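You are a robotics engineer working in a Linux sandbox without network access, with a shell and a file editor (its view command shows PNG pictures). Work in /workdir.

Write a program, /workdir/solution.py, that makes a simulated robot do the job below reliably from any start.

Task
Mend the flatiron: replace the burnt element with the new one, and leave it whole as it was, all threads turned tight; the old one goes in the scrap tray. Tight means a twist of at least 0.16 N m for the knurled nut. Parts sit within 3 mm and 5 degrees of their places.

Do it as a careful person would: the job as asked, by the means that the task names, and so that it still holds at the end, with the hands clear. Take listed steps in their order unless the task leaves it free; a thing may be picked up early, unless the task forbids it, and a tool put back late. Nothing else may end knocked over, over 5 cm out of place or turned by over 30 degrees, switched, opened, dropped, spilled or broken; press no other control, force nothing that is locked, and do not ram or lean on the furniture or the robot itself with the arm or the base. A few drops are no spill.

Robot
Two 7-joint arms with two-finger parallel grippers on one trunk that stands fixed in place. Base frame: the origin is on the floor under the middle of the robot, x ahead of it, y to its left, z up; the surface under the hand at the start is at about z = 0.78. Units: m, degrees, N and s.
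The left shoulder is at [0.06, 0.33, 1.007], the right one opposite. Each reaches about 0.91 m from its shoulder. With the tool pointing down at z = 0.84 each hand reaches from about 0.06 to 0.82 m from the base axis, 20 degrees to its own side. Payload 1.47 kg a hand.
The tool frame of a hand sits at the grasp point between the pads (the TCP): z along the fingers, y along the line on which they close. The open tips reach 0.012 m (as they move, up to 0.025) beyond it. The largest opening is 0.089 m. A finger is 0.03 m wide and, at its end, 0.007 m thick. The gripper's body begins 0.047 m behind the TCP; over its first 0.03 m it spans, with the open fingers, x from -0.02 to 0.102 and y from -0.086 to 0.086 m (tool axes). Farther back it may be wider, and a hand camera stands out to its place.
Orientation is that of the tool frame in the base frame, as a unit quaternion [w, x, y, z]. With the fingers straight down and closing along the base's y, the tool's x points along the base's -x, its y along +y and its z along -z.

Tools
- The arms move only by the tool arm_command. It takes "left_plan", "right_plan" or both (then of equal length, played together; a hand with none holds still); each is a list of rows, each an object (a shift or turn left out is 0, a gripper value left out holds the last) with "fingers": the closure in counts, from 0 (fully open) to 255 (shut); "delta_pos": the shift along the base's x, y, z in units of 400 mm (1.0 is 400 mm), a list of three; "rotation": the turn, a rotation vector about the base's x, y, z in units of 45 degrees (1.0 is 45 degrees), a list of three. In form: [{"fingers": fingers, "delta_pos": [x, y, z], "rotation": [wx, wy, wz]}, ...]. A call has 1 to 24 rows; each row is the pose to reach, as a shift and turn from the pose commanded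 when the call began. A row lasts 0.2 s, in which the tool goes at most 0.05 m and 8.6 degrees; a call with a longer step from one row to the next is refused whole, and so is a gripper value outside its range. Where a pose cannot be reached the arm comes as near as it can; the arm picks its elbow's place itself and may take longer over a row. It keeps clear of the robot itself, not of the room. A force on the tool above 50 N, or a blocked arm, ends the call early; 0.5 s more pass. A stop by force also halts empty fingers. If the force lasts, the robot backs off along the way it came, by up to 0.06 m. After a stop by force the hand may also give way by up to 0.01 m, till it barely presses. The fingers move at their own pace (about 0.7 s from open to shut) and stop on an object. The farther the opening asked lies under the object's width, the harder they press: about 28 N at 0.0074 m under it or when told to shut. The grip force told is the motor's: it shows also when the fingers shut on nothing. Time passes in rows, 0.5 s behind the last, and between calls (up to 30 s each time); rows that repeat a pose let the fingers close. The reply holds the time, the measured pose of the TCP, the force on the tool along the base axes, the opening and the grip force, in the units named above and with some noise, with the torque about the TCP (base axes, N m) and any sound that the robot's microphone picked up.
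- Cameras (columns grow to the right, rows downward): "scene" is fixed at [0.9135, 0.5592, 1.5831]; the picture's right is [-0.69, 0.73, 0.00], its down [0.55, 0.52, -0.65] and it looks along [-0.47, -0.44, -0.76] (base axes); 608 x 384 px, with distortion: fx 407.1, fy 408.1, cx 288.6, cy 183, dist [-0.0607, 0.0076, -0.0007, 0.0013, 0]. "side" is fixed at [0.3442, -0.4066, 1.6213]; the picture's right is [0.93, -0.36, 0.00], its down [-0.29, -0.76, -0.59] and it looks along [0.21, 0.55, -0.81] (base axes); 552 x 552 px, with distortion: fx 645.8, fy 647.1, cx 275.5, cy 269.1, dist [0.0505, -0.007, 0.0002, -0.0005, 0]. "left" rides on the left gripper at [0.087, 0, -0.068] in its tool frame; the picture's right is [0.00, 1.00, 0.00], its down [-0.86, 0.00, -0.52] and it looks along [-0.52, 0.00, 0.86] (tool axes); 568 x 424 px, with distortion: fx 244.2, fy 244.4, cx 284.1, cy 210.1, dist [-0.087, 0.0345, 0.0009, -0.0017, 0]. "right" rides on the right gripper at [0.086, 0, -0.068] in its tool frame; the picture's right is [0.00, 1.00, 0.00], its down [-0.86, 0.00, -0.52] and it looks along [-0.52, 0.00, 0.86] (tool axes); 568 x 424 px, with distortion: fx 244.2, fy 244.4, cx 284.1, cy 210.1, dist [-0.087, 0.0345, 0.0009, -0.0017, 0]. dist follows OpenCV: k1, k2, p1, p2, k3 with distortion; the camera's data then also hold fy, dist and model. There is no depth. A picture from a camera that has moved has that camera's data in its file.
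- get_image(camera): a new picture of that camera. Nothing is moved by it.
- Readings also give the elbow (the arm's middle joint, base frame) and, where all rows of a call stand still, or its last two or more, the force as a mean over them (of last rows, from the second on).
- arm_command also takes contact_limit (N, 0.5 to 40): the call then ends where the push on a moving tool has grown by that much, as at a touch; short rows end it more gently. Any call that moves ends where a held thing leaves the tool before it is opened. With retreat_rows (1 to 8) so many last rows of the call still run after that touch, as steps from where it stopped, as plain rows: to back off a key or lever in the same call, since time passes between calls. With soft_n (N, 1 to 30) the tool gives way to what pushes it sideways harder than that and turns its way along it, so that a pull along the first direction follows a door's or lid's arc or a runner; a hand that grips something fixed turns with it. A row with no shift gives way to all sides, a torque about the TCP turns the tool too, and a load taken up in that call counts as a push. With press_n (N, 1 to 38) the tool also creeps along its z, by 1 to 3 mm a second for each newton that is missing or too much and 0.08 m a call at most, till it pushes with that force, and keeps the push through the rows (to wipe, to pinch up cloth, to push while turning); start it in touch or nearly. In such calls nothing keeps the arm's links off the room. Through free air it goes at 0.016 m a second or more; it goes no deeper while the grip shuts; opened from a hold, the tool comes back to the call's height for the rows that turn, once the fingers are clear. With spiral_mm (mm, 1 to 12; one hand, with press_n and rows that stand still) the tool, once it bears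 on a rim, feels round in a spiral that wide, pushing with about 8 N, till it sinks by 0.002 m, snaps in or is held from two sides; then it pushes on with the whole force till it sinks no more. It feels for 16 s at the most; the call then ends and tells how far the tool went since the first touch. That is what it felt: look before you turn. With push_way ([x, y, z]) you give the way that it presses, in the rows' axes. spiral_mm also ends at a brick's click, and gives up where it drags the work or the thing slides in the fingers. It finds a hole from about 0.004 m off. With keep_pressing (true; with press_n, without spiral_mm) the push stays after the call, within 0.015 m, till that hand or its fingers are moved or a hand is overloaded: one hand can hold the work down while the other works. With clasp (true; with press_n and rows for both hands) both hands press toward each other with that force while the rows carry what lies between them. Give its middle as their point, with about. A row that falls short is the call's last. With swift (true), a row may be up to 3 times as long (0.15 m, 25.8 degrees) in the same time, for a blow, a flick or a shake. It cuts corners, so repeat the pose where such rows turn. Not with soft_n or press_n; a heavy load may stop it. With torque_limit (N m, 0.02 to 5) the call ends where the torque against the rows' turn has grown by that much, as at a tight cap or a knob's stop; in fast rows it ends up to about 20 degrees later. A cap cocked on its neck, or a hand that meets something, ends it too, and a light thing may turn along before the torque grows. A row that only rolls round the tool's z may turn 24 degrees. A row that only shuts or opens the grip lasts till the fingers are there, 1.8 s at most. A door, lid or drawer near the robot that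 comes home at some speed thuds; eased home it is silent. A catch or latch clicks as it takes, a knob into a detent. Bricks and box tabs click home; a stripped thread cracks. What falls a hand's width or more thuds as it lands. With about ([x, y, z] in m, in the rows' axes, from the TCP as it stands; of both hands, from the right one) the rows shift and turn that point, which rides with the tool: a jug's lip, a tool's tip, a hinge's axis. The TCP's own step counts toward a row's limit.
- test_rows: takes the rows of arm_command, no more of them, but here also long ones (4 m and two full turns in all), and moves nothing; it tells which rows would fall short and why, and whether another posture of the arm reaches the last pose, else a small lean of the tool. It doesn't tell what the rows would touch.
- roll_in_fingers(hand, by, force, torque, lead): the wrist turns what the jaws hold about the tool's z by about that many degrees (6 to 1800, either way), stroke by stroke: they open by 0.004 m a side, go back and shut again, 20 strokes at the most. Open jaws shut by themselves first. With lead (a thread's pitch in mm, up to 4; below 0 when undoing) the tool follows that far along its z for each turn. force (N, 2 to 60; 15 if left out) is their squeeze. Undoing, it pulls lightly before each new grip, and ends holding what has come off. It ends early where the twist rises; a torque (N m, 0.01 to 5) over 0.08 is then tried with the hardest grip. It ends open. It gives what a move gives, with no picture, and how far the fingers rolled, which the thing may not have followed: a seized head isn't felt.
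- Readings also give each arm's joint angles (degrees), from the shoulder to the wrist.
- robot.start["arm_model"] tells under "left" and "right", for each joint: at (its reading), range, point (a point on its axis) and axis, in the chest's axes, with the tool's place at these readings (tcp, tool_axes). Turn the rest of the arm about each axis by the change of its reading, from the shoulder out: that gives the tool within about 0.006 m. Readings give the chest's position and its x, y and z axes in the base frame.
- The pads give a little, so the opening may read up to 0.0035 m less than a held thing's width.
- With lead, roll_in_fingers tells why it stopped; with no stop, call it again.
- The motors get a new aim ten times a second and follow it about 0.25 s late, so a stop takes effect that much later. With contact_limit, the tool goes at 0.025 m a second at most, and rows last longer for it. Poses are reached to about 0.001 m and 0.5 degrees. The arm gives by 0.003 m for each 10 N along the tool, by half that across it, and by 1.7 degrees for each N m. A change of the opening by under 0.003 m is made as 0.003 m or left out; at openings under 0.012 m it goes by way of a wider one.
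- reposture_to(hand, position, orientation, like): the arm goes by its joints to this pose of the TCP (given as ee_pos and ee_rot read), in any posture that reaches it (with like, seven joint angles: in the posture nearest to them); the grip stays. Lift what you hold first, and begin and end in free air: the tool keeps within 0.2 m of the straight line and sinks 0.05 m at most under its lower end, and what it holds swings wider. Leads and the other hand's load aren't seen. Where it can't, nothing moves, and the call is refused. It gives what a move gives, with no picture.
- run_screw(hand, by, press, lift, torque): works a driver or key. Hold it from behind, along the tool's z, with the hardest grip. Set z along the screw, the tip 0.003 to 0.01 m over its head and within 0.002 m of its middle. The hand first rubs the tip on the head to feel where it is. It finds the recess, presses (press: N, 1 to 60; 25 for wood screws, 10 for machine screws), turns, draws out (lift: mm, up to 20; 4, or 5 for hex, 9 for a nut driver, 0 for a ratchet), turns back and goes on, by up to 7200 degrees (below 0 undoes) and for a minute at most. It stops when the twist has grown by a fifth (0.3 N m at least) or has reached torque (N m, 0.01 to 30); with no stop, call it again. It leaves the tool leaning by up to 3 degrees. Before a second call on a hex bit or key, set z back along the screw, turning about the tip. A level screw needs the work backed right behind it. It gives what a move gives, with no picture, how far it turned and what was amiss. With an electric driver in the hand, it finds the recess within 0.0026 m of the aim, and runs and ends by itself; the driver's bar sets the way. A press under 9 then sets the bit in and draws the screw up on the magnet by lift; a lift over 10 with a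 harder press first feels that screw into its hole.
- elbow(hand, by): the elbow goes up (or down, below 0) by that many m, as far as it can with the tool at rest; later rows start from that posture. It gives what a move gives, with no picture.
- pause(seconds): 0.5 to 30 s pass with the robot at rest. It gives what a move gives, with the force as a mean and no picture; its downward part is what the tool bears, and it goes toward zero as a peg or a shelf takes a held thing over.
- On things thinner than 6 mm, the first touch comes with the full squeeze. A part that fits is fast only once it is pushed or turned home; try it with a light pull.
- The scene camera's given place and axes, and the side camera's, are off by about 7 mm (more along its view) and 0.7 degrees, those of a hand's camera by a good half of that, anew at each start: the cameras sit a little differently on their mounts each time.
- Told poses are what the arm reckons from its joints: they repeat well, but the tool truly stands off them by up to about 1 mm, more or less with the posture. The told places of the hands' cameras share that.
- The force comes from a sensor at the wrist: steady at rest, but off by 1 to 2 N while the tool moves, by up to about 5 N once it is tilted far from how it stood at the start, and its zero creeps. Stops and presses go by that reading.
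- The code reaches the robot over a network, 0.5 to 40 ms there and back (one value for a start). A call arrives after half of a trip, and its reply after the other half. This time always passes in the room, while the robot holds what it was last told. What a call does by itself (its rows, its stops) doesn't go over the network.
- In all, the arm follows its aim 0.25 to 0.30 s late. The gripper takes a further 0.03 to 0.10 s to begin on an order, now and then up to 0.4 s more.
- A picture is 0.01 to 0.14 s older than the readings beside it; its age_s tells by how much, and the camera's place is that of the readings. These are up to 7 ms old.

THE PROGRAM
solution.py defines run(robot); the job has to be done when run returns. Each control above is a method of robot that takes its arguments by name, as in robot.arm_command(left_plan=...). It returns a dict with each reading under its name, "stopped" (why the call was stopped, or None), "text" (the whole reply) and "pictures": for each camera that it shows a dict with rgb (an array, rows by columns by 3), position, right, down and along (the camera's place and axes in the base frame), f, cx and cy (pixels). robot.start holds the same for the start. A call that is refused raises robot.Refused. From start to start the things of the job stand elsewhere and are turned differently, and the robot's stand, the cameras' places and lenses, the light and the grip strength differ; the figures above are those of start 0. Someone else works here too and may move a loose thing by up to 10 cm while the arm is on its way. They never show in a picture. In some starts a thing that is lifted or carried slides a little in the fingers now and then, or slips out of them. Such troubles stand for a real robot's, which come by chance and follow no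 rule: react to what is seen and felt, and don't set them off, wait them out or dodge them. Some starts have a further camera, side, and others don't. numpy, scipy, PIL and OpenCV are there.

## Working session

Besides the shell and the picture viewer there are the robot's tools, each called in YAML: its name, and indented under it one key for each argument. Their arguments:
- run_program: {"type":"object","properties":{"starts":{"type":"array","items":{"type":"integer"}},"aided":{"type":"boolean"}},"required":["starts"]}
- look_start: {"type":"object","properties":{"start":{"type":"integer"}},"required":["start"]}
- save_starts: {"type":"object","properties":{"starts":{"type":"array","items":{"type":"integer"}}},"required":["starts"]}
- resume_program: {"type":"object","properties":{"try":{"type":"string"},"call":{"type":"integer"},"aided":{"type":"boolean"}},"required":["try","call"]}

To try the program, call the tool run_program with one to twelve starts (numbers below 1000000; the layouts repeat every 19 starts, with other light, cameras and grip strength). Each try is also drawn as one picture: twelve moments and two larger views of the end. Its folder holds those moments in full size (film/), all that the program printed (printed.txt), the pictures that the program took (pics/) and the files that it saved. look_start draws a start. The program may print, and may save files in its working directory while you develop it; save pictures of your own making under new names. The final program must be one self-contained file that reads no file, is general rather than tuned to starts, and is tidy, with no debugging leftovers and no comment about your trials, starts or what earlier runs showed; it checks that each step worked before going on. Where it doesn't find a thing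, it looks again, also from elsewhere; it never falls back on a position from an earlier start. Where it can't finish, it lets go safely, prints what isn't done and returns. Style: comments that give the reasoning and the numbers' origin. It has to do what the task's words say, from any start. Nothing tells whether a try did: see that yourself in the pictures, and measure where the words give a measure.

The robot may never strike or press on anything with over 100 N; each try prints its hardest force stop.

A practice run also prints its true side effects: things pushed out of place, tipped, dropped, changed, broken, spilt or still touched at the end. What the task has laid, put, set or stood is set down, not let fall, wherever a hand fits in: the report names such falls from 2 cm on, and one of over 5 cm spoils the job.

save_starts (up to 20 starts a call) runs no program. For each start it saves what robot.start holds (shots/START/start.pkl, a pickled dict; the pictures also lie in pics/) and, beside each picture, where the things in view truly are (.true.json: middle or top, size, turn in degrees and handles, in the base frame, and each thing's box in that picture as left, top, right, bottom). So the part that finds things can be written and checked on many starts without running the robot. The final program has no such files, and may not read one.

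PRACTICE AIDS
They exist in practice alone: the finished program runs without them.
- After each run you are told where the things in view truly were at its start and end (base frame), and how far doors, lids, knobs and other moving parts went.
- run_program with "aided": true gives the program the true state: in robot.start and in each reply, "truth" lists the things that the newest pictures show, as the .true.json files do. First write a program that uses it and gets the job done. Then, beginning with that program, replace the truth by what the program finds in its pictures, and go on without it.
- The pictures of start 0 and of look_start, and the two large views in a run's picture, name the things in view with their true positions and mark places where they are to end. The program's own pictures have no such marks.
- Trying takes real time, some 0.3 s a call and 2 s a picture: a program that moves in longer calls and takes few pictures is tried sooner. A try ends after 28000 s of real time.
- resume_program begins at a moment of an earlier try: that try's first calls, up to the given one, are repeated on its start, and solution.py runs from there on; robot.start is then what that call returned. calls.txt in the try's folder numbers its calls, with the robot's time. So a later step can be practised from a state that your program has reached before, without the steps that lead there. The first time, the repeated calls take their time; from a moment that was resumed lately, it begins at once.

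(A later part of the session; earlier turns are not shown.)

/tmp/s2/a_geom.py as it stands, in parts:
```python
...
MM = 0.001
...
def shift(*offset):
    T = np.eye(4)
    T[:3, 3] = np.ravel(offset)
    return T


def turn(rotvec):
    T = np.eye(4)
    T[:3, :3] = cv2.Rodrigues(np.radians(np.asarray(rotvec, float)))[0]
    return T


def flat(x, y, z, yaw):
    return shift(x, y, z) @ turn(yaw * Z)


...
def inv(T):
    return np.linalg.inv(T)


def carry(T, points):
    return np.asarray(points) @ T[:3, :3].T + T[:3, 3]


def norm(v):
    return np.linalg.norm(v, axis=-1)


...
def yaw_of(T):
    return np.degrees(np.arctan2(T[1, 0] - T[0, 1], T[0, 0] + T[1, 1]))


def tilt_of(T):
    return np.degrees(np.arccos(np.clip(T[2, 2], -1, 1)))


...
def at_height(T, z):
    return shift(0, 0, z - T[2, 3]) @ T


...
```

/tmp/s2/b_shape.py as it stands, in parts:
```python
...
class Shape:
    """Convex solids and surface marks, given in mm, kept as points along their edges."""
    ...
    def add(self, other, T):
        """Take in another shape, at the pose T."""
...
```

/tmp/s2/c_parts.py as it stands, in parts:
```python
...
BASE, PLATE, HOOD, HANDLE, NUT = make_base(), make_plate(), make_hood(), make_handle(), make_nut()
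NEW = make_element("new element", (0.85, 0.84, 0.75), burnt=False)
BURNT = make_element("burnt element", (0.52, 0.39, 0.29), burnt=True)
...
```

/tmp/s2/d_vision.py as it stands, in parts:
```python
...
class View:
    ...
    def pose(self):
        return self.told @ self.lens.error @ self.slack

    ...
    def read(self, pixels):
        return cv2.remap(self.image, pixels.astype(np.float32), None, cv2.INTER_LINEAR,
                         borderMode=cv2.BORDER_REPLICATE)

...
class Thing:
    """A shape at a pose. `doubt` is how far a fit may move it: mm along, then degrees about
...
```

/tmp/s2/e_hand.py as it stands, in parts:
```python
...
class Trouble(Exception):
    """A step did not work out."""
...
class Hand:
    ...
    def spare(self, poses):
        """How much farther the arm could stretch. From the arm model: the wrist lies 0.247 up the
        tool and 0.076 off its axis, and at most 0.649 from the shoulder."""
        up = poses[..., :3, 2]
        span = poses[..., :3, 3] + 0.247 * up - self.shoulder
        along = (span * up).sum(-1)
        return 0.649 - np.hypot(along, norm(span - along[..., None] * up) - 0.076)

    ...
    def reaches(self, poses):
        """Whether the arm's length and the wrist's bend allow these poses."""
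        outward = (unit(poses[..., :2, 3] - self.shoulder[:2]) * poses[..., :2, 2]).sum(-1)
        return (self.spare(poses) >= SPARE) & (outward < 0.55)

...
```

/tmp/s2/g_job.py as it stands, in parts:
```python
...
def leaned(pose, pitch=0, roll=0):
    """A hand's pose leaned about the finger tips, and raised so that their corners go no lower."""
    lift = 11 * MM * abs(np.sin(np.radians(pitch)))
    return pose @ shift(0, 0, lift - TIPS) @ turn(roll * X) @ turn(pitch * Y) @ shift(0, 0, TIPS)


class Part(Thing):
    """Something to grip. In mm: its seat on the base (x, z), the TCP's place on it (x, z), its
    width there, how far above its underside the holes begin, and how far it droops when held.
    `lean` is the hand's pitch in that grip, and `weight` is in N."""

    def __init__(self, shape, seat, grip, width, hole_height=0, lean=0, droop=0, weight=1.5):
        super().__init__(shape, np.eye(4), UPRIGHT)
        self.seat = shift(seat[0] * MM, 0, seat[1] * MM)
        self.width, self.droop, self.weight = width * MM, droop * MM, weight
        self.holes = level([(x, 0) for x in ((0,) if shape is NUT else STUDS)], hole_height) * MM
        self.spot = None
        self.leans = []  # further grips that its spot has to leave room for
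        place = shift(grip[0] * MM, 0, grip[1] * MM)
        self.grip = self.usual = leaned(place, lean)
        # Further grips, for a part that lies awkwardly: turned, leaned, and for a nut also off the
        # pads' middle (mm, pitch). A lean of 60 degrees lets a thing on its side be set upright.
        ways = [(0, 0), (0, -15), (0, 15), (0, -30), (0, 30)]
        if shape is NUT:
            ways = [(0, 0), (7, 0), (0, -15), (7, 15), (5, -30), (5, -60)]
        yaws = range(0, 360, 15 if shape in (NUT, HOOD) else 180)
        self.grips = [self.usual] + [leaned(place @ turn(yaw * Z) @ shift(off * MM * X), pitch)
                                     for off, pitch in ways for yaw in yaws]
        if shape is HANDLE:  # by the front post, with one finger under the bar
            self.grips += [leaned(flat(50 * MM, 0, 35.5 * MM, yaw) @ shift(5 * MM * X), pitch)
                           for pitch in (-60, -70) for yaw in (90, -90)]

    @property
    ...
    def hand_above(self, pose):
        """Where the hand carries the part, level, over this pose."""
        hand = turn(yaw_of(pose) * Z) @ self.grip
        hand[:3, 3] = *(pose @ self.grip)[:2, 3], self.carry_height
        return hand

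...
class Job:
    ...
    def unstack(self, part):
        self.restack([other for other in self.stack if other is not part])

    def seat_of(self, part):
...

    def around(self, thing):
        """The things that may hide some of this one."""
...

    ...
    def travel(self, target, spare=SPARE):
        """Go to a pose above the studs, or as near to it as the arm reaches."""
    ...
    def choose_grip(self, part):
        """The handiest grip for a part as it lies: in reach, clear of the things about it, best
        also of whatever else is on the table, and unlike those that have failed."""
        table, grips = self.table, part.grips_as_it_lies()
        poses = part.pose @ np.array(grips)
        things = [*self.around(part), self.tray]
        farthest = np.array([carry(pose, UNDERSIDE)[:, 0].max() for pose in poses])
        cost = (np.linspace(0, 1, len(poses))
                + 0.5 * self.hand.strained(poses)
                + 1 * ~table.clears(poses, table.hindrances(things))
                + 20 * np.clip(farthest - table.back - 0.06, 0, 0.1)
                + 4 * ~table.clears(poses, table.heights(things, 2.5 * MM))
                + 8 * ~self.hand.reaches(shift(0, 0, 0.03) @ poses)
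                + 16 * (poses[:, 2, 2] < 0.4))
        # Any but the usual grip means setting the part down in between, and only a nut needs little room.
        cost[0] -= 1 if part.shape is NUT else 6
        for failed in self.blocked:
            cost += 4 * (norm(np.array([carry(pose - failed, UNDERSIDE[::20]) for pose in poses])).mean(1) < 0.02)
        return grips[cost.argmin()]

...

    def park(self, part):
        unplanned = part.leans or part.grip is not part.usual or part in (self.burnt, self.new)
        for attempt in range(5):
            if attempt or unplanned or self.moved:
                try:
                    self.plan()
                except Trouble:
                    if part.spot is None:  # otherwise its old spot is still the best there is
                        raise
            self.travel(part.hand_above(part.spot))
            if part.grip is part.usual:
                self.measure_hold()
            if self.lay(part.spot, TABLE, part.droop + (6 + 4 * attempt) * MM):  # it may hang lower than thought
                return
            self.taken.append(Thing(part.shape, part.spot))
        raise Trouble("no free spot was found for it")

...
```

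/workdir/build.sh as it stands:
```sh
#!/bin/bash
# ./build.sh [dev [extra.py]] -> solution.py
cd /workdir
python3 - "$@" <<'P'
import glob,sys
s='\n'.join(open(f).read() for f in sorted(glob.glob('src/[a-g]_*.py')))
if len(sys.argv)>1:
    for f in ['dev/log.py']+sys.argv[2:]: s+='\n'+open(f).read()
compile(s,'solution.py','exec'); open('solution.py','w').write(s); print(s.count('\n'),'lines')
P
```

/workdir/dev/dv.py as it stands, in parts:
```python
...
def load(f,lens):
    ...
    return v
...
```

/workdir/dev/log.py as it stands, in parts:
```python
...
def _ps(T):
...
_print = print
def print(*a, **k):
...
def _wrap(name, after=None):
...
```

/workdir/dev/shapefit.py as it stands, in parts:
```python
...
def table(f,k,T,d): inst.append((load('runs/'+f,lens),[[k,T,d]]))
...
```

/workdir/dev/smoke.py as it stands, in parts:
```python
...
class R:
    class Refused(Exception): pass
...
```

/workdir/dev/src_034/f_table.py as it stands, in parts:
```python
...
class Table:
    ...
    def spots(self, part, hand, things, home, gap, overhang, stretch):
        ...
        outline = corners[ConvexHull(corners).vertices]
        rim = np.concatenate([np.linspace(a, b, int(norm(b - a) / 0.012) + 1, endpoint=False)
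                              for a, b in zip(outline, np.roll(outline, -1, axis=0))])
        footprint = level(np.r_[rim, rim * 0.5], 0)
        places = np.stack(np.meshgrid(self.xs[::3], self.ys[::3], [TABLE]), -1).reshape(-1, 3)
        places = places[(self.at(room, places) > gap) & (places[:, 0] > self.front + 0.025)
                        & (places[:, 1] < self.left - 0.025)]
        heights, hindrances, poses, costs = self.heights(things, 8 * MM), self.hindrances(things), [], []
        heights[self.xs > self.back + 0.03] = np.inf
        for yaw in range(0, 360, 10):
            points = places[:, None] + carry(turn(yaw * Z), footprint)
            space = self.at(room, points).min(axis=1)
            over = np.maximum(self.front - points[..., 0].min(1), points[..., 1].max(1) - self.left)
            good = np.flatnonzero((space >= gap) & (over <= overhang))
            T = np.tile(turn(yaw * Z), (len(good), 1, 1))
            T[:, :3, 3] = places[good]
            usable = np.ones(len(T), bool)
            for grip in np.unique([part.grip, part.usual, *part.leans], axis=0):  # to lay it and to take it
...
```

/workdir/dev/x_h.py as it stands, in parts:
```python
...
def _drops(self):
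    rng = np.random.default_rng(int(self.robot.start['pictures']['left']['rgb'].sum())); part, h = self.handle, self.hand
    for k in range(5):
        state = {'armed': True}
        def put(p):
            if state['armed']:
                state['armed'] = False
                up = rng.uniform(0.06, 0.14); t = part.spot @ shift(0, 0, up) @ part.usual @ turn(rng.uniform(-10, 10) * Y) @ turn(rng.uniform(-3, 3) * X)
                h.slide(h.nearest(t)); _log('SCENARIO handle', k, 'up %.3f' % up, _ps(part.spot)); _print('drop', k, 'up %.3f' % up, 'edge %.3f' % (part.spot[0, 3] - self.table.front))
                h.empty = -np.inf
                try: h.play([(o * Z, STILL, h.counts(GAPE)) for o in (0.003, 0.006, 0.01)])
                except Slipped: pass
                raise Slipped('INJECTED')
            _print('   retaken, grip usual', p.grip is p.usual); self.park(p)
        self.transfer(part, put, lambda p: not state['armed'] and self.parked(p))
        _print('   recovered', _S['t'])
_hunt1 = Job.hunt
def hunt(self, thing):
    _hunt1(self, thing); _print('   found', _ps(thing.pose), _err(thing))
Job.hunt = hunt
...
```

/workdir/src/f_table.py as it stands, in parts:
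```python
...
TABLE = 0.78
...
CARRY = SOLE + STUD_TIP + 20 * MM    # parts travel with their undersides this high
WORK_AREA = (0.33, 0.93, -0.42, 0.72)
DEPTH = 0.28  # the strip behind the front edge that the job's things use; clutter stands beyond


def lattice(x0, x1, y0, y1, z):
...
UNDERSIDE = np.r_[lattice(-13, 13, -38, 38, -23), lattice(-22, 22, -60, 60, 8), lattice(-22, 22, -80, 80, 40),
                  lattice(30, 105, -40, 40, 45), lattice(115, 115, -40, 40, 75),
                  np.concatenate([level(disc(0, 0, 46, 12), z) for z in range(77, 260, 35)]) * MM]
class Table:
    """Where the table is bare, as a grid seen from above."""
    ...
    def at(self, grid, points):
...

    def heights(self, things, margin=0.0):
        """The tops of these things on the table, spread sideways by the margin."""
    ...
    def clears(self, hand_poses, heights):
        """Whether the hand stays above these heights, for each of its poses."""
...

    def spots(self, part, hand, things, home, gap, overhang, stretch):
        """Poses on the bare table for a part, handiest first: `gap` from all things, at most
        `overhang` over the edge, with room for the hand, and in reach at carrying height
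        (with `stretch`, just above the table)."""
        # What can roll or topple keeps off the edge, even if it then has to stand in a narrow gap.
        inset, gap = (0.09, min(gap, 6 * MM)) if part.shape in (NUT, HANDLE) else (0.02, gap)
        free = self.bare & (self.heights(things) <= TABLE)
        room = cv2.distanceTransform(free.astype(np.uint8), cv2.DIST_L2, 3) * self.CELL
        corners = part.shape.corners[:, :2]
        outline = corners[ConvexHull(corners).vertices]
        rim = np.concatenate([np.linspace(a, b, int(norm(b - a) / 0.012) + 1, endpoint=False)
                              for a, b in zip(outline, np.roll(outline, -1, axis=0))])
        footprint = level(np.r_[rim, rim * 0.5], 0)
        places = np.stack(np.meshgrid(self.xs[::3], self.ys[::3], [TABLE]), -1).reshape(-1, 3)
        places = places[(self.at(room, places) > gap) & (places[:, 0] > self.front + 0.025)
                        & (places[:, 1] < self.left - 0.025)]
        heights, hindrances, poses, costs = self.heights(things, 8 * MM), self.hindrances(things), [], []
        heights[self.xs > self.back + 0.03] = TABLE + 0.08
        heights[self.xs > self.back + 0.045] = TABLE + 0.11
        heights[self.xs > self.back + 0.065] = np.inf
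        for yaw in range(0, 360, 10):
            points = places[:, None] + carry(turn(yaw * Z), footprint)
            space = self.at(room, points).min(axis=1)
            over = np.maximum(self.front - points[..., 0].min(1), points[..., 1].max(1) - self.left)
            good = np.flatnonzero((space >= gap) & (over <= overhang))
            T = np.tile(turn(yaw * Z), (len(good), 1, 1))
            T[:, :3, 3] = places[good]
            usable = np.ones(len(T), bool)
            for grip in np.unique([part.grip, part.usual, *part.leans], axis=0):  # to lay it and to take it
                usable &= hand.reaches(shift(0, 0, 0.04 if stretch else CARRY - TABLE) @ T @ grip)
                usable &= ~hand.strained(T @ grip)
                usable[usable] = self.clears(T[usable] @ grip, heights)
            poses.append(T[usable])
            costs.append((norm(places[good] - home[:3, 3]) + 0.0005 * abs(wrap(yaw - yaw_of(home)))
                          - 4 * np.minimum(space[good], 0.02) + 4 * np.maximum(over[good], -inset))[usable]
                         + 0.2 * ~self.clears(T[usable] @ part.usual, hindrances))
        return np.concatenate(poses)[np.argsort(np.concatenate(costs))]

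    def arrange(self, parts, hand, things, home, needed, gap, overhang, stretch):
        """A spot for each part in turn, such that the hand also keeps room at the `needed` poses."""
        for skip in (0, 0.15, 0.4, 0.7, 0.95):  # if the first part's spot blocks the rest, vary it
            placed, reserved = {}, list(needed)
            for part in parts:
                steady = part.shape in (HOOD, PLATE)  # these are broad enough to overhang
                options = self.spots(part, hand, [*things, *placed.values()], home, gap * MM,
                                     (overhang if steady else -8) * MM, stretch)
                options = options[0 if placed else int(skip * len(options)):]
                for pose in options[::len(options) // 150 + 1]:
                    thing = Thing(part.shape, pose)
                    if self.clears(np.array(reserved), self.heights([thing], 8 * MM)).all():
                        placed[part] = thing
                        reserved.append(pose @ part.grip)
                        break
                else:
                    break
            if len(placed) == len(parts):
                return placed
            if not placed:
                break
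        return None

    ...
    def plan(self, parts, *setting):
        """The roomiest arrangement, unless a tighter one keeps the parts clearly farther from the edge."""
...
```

View /workdir/runs/036_start3052/film.png

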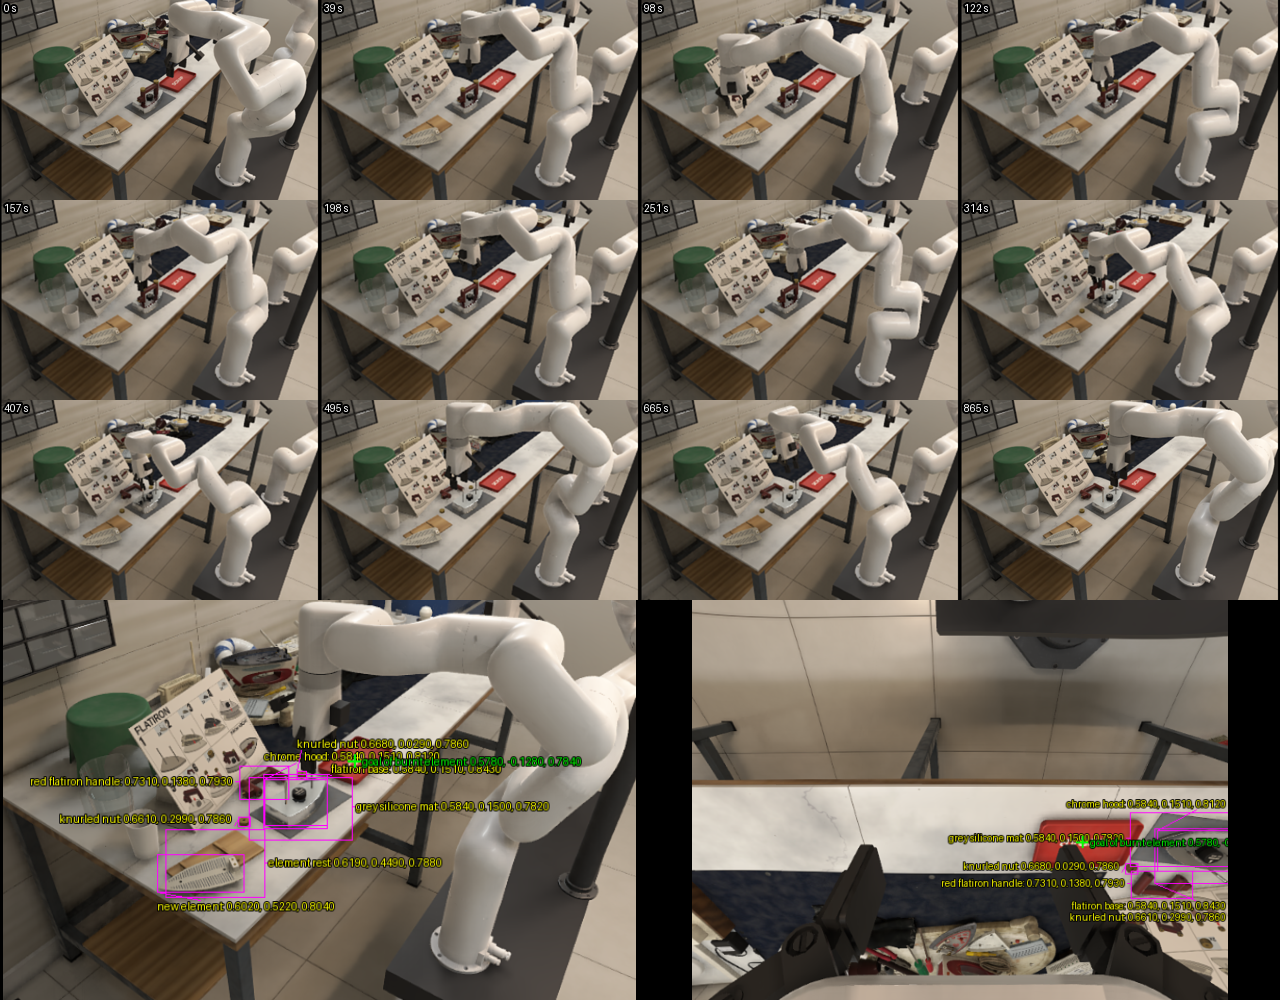

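```bash
cd /workdir && cp -r dev/src_034/* src/ && python3 - <<'P'
f='src/f_table.py'; s=open(f).read()
def rep(a,b):
    global s
    assert s.count(a)==1,a
    s=s.replace(a,b)
rep('''        # What can roll or topple keeps off the edge, even if it then has to stand in a narrow gap.
        inset, gap = (0.09, min(gap, 6 * MM)) if part.shape in (NUT, HANDLE) else (0.02, gap)
''','''        inset = 0.02
        if part.shape in (NUT, HANDLE):  # these roll or topple: rather a narrow or far spot than the edge
            inset, gap, stretch = 0.09, min(gap, 6 * MM), True
''')
rep('''        heights[self.xs > self.back + 0.03] = np.inf
''','''        for beyond, height in CLUTTER:
            heights[self.xs > self.back + beyond] = TABLE + height
''')
rep('''clutter stands beyond
''','''clutter stands beyond
CLUTTER = ((0.03, 0.08), (0.045, 0.11), (0.065, np.inf))  # so far beyond it, so high: the leaflet leans back
''')
rep('''                         + 0.2 * ~self.clears(T[usable] @ part.usual, hindrances))
''','''                         + 0.2 * ~self.clears(T[usable] @ part.usual, hindrances)
                         + 0.1 * ~hand.reaches(aloft @ T[usable] @ part.usual))
''')
rep('''                usable &= hand.reaches(shift(0, 0, 0.04 if stretch else CARRY - TABLE) @ T @ grip)
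''','''                usable &= hand.reaches((shift(0, 0, 0.04) if stretch else aloft) @ T @ grip)
''')
rep('''        for yaw in range(0, 360, 10):
            points = places''','''        aloft = shift(0, 0, CARRY - TABLE)
        for yaw in range(0, 360, 10):
            points = places''')
open(f,'w').write(s)

f='src/g_job.py'; s=open(f).read()
rep('''class Part(Thing):''','''def post_grip(side, pitch):
    """A grip on the handle's front post from one side (1 or -1), with one finger under the bar."""
    return leaned(flat(50 * MM, 0, 35.5 * MM, -90 * side) @ shift(5 * MM * X), pitch)


class Part(Thing):''')
rep('''        if shape is HANDLE:  # by the front post, with one finger under the bar
            self.grips += [leaned(flat(50 * MM, 0, 35.5 * MM, yaw) @ shift(5 * MM * X), pitch)
                           for pitch in (-60, -70) for yaw in (90, -90)]
''','''        if shape is HANDLE:
            self.grips += [post_grip(side, pitch) for pitch in (-60, -70, -90, -110, -125) for side in (1, -1)]
''')
rep('''                + 20 * np.clip(farthest''','''                + 2 * from_below(np.array(grips))
                + 20 * np.clip(farthest''')
rep('''def post_grip(''','''def from_below(grips):
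    """With such a grip, the hand would be in the table before the part stood upright."""
    return grips[..., 2, 2] < 0.1


def post_grip(''')
rep('''    def park(self, part):
''','''    def turn_round(self, handle):
        """A handle that has fallen with its top away from the arm is first laid flat on another spot,
        turned so that a grip to set it upright is in reach."""
        side = np.sign(handle.grip[1, 2])
        tumble = shift(0, 0, 13 * MM) @ turn(90 * side * X)  # it lies on its posts' flanks
        lying = Part(Shape(HANDLE.name).add(HANDLE, tumble), (0, 0), (0, 0), 0)
        lying.grip, lying.usual = tumble @ handle.grip, tumble @ post_grip(side, -65)
        for _ in range(3):
            things = [self.mat, self.tray, *self.around(handle), *self.taken]
            spot, = self.table.plan([lying], self.hand, things, self.iron.pose, [self.hand.aim])
            self.travel(lying.hand_above(spot))
            if self.lay(spot @ tumble, TABLE, 12 * MM):
                handle.pose = handle.pose @ tumble
                return
            self.taken.append(Thing(lying.shape, spot))
        raise Trouble("no free spot was found for it")

    def park(self, part):
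        if from_below(part.grip):
            return self.turn_round(part)
''')
open(f,'w').write(s)
P
cat > dev/t27.py <<'P'
# offline: grips and turn_round spots for lying handles
import glob,os,sys,pickle,time
exec('\n'.join(open(f).read() for f in sorted(glob.glob('src/[a-g]_*.py'))))
D=pickle.load(open('/workdir/dev/plan_in.pkl','rb'))
class R: start=pickle.load(open('/workdir/runs/010_start1/start.pkl','rb'))
for L in [int(a) for a in sys.argv[1:]] or range(19):
    d=D[L]; j=Job(R); tb=j.table=Table.__new__(Table); vars(tb).update(d['tb'])
    for k in('mat','tray','new','iron'): getattr(j,k).pose=d[k]
    for p in j.stack: p.pose=j.seat_of(p)
    j.plan(); H=j.handle; home=H.spot
    o='L%2d edge %s '%(L,[int(1000*min(c[:,0].min()-tb.front,tb.left-c[:,1].max())) for p in j.nuts+j.covers for c in [carry(p.spot,p.shape.corners)]])
    for p in j.nuts+[H]: j.unstack(p); p.pose=p.spot
    for s in (1,-1):
        H.pose=home@shift(0,-s*.015,.013)@turn(90*s*X); H.grip=H.usual
        if (tb.at(tb.heights([j.iron,j.tray,j.new]),carry(H.pose,H.shape.corners))>TABLE).any(): o+='| onto  '; continue
        g=j.choose_grip(H); T=H.pose@g; things=[*j.around(H),j.tray]
        o+='| p%d spare %d clear %d far %d '%(tilt_of(g),1000*j.hand.spare(shift(0,0,.03)@T),tb.clears(T,tb.heights(things,.0025)),1000*(carry(T,UNDERSIDE)[:,0].max()-tb.front))
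        if from_below(g):
            H.grip=g; j.held=H; j.hold=inv(g); j.hand.aim=at_height(T,H.carry_height); j.travel=lambda t:None
            def lay(p,*a): H.pose=flat(*p[:2,3],TABLE,yaw_of(p)); j.held=None; H.grip=H.usual; return True
            j.lay=lay; j.park(H); g=j.choose_grip(H); c=carry(H.pose,H.shape.corners)
            o+='-> edge %d yaw %d p%d '%(1000*(c[:,0].min()-tb.front),yaw_of(H.pose),tilt_of(g))
        if tilt_of(g)>50 and not from_below(g):
            H.grip=g; j.held=H
            try: j.plan(); o+='up edge %d '%(1000*(carry(H.spot,H.shape.corners)[:,0].min()-tb.front))
            except Trouble: o+='up NONE '
            j.held=None
    print(o,flush=True)
P
export OMP_NUM_THREADS=1 OPENBLAS_NUM_THREADS=1; (timeout 400 python3 dev/t27.py 0 1 2 3 4 5 6 7 8 9 > /tmp/o1.txt 2>&1 & timeout 400 python3 dev/t27.py 10 11 12 13 14 15 16 17 18 > /tmp/o2.txt 2>&1; wait); cat /tmp/o1.txt /tmp/o2.txt
```

```text
L 0 edge [94, 214, 244, -11, -12] | onto  | p125 spare 215 clear 1 far 337 -> edge 8 yaw 29 p59 up edge 42 
L 1 edge [212, 84, 34, 2, 9] | p59 spare 110 clear 1 far 50 up edge 39 | onto  
L 2 edge [124, 192, 85, 8, 13] | onto  | onto  
L 3 edge [209, 239, 92, 3, 0] | p125 spare 79 clear 1 far 187 -> edge 9 yaw -90 p59 up edge 77 | onto  
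Traceback (most recent call last):
  File "/workdir/dev/t27.py", line 21, in <module>
    j.lay=lay; j.park(H); g=j.choose_grip(H); c=carry(H.pose,H.shape.corners)
               ~~~~~~^^^
  File "<string>", line 1383, in park
  File "<string>", line 1373, in turn_round
  File "<string>", line 916, in plan
Trouble: there is no room on the table for the parts
L10 edge [34, 14, 80, -26, -17] | onto  | p70 spare -21 clear 1 far 299 up NONE 
L11 edge [97, 239, 194, 7, 177] | onto  | p110 spare 150 clear 1 far 318 -> edge 16 yaw -80 p59 up edge 29 
L12 edge [217, 224, 247, 0, 0] | onto  | p125 spare 152 clear 1 far 340 -> edge 27 yaw -90 p59 up edge 37 
L13 edge [214, 109, 244, -3, -1] | onto  | p125 spare 110 clear 1 far 337 -> edge 15 yaw 90 p59 up edge 33 
L14 edge [112, 172, 239, -14, 21] | onto  | p125 spare 181 clear 1 far 332 -> edge 9 yaw 180 p59 up edge 29 
L15 edge [214, 214, 14, 4, -5] | p59 spare 188 clear 1 far 30 up edge 27 | onto  
L16 edge [204, 92, 210, -9, -4] | onto  | p125 spare 227 clear 1 far 309 -> edge 19 yaw -100 p70 up edge 8 
L17 edge [87, 169, 90, -6, -14] | onto  | onto  
L18 edge [197, 189, 210, -5, -4] | onto  | p125 spare 164 clear 1 far 309 -> edge 26 yaw -80 p59 up edge 222 
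```

```bash
cd /workdir && python3 - <<'P'
def rep(a,b):
    global s
    assert s.count(a)==1,a
    s=s.replace(a,b)
f='src/f_table.py'; s=open(f).read()
rep('''steady = part.shape in (HOOD, PLATE)  # these are broad enough to overhang''','''steady = part.shape not in (NUT, HANDLE, NEW, BURNT)  # broad and heavy enough to overhang''')
open(f,'w').write(s)
f='src/g_job.py'; s=open(f).read()
rep('''        tumble = shift(0, 0, 13 * MM) @ turn(90 * side * X)  # it lies on its posts' flanks
''','''        tumble = shift(0, 0, 13 * MM) @ turn(90 * side * X) @ shift(0, 0, -42 * MM)  # about its middle
''')
rep('''                handle.pose = handle.pose @ tumble
''','''                handle.pose = spot @ tumble
''')
open(f,'w').write(s)
s=open('dev/t27.py').read()
s=s.replace("        if (tb.at(tb.heights([j.iron,j.tray,j.new]),carry(H.pose,H.shape.corners))>TABLE).any()","        if (tb.at(tb.heights([j.iron,j.tray,j.new]),carry(H.pose,H.shape.corners))>TABLE+.02).any()")
s=s.replace("j.lay=lay; j.park(H); g=","j.lay=lay\n            try: j.park(H)\n            except Trouble: o+='NOROOM '; j.held=None; continue\n            g=")
open('dev/t27.py','w').write(s)
P
export OMP_NUM_THREADS=1 OPENBLAS_NUM_THREADS=1; (timeout 400 python3 dev/t27.py 0 1 2 3 4 5 6 7 8 9 > /tmp/o1.txt 2>&1 & timeout 400 python3 dev/t27.py 10 11 12 13 14 15 16 17 18 > /tmp/o2.txt 2>&1; wait); cat /tmp/o1.txt /tmp/o2.txt
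```

```text
L 0 edge [94, 214, 244, -11, -12] | onto  | p125 spare 215 clear 1 far 337 -> edge 11 yaw -160 p59 up edge 42 
L 1 edge [212, 84, 34, 2, 9] | p59 spare 110 clear 1 far 50 up edge 39 | onto  
L 2 edge [124, 192, 85, 8, 13] | onto  | onto  
L 3 edge [209, 239, 92, 3, 0] | p125 spare 79 clear 1 far 187 -> edge 14 yaw -90 p59 up edge 77 | onto  
L 4 edge [182, 112, 227, -20, -11] | onto  | p125 spare 153 clear 1 far 320 -> edge 3 yaw -90 p70 up edge 8 
L 5 edge [174, 107, 180, 17, 1] | onto  | p125 spare 109 clear 1 far 347 -> edge 14 yaw -69 p70 up edge 47 
L 6 edge [52, 14, 87, 1, 0] | onto  | p125 spare -60 clear 1 far 309 -> edge 15 yaw -90 p70 up NONE 
L 7 edge [122, 129, 186, 15, 3] | onto  | p125 spare 120 clear 1 far 331 -> edge 25 yaw -90 p59 up edge 11 
L 8 edge [234, 204, 120, 17, -11] | onto  | p70 spare 23 clear 1 far 339 up edge 17 
L 9 edge [209, 217, 198, 14, 8] | onto  | p125 spare 184 clear 1 far 343 -> edge 27 yaw -80 p59 up edge 14 
L10 edge [34, 14, 80, -26, -17] | onto  | p70 spare -21 clear 1 far 299 up NONE 
L11 edge [97, 239, 194, 7, 177] | onto  | p110 spare 150 clear 1 far 318 -> edge 12 yaw -80 p59 up edge 29 
L12 edge [217, 224, 247, 0, 0] | onto  | p125 spare 152 clear 1 far 340 -> edge 30 yaw -90 p59 up edge 37 
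L13 edge [214, 109, 244, -3, -1] | onto  | p125 spare 110 clear 1 far 337 -> edge 12 yaw 90 p59 up edge 33 
L14 edge [112, 172, 239, -14, 21] | onto  | p125 spare 181 clear 1 far 332 -> edge 9 yaw 180 p59 up edge 29 
L15 edge [214, 214, 14, 4, -5] | p59 spare 188 clear 1 far 30 up edge 27 | onto  
L16 edge [204, 92, 210, -9, -4] | onto  | p125 spare 227 clear 1 far 309 -> edge 18 yaw -90 p70 up edge 8 
L17 edge [87, 169, 90, -6, -14] | onto  | onto  
L18 edge [197, 189, 210, -5, -4] | onto  | p125 spare 164 clear 1 far 309 -> edge 25 yaw -90 p59 up edge 222 
```

```bash
cd /workdir && python3 - <<'P'
s=open('dev/x_h.py').read()
s=s.replace("    for k in range(5):\n","    first = part.spot\n    for k in range(3):\n        if _S['t'] > 560 or norm((part.spot - first)[:3, 3]) > 0.06: break\n")
s=s.replace("rng.uniform(0.06, 0.14)","rng.uniform(0.08, 0.14)")
s=s.replace("    _hunt1(self, thing);","    if _S['t'] > 760: raise self.robot.Refused('test over')\n    _hunt1(self, thing);")
s+='''
_wrap('turn_round', lambda j, r: _ps(j.handle.pose))
_tr = Job.turn_round
def turn_round(self, h): _tr(self, h); _print('   turned round', _ps(h.pose))
Job.turn_round = turn_round
'''
open('dev/x_h.py','w').write(s)
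P
./build.sh dev dev/x_h.py
```

```text
1797 lines
```

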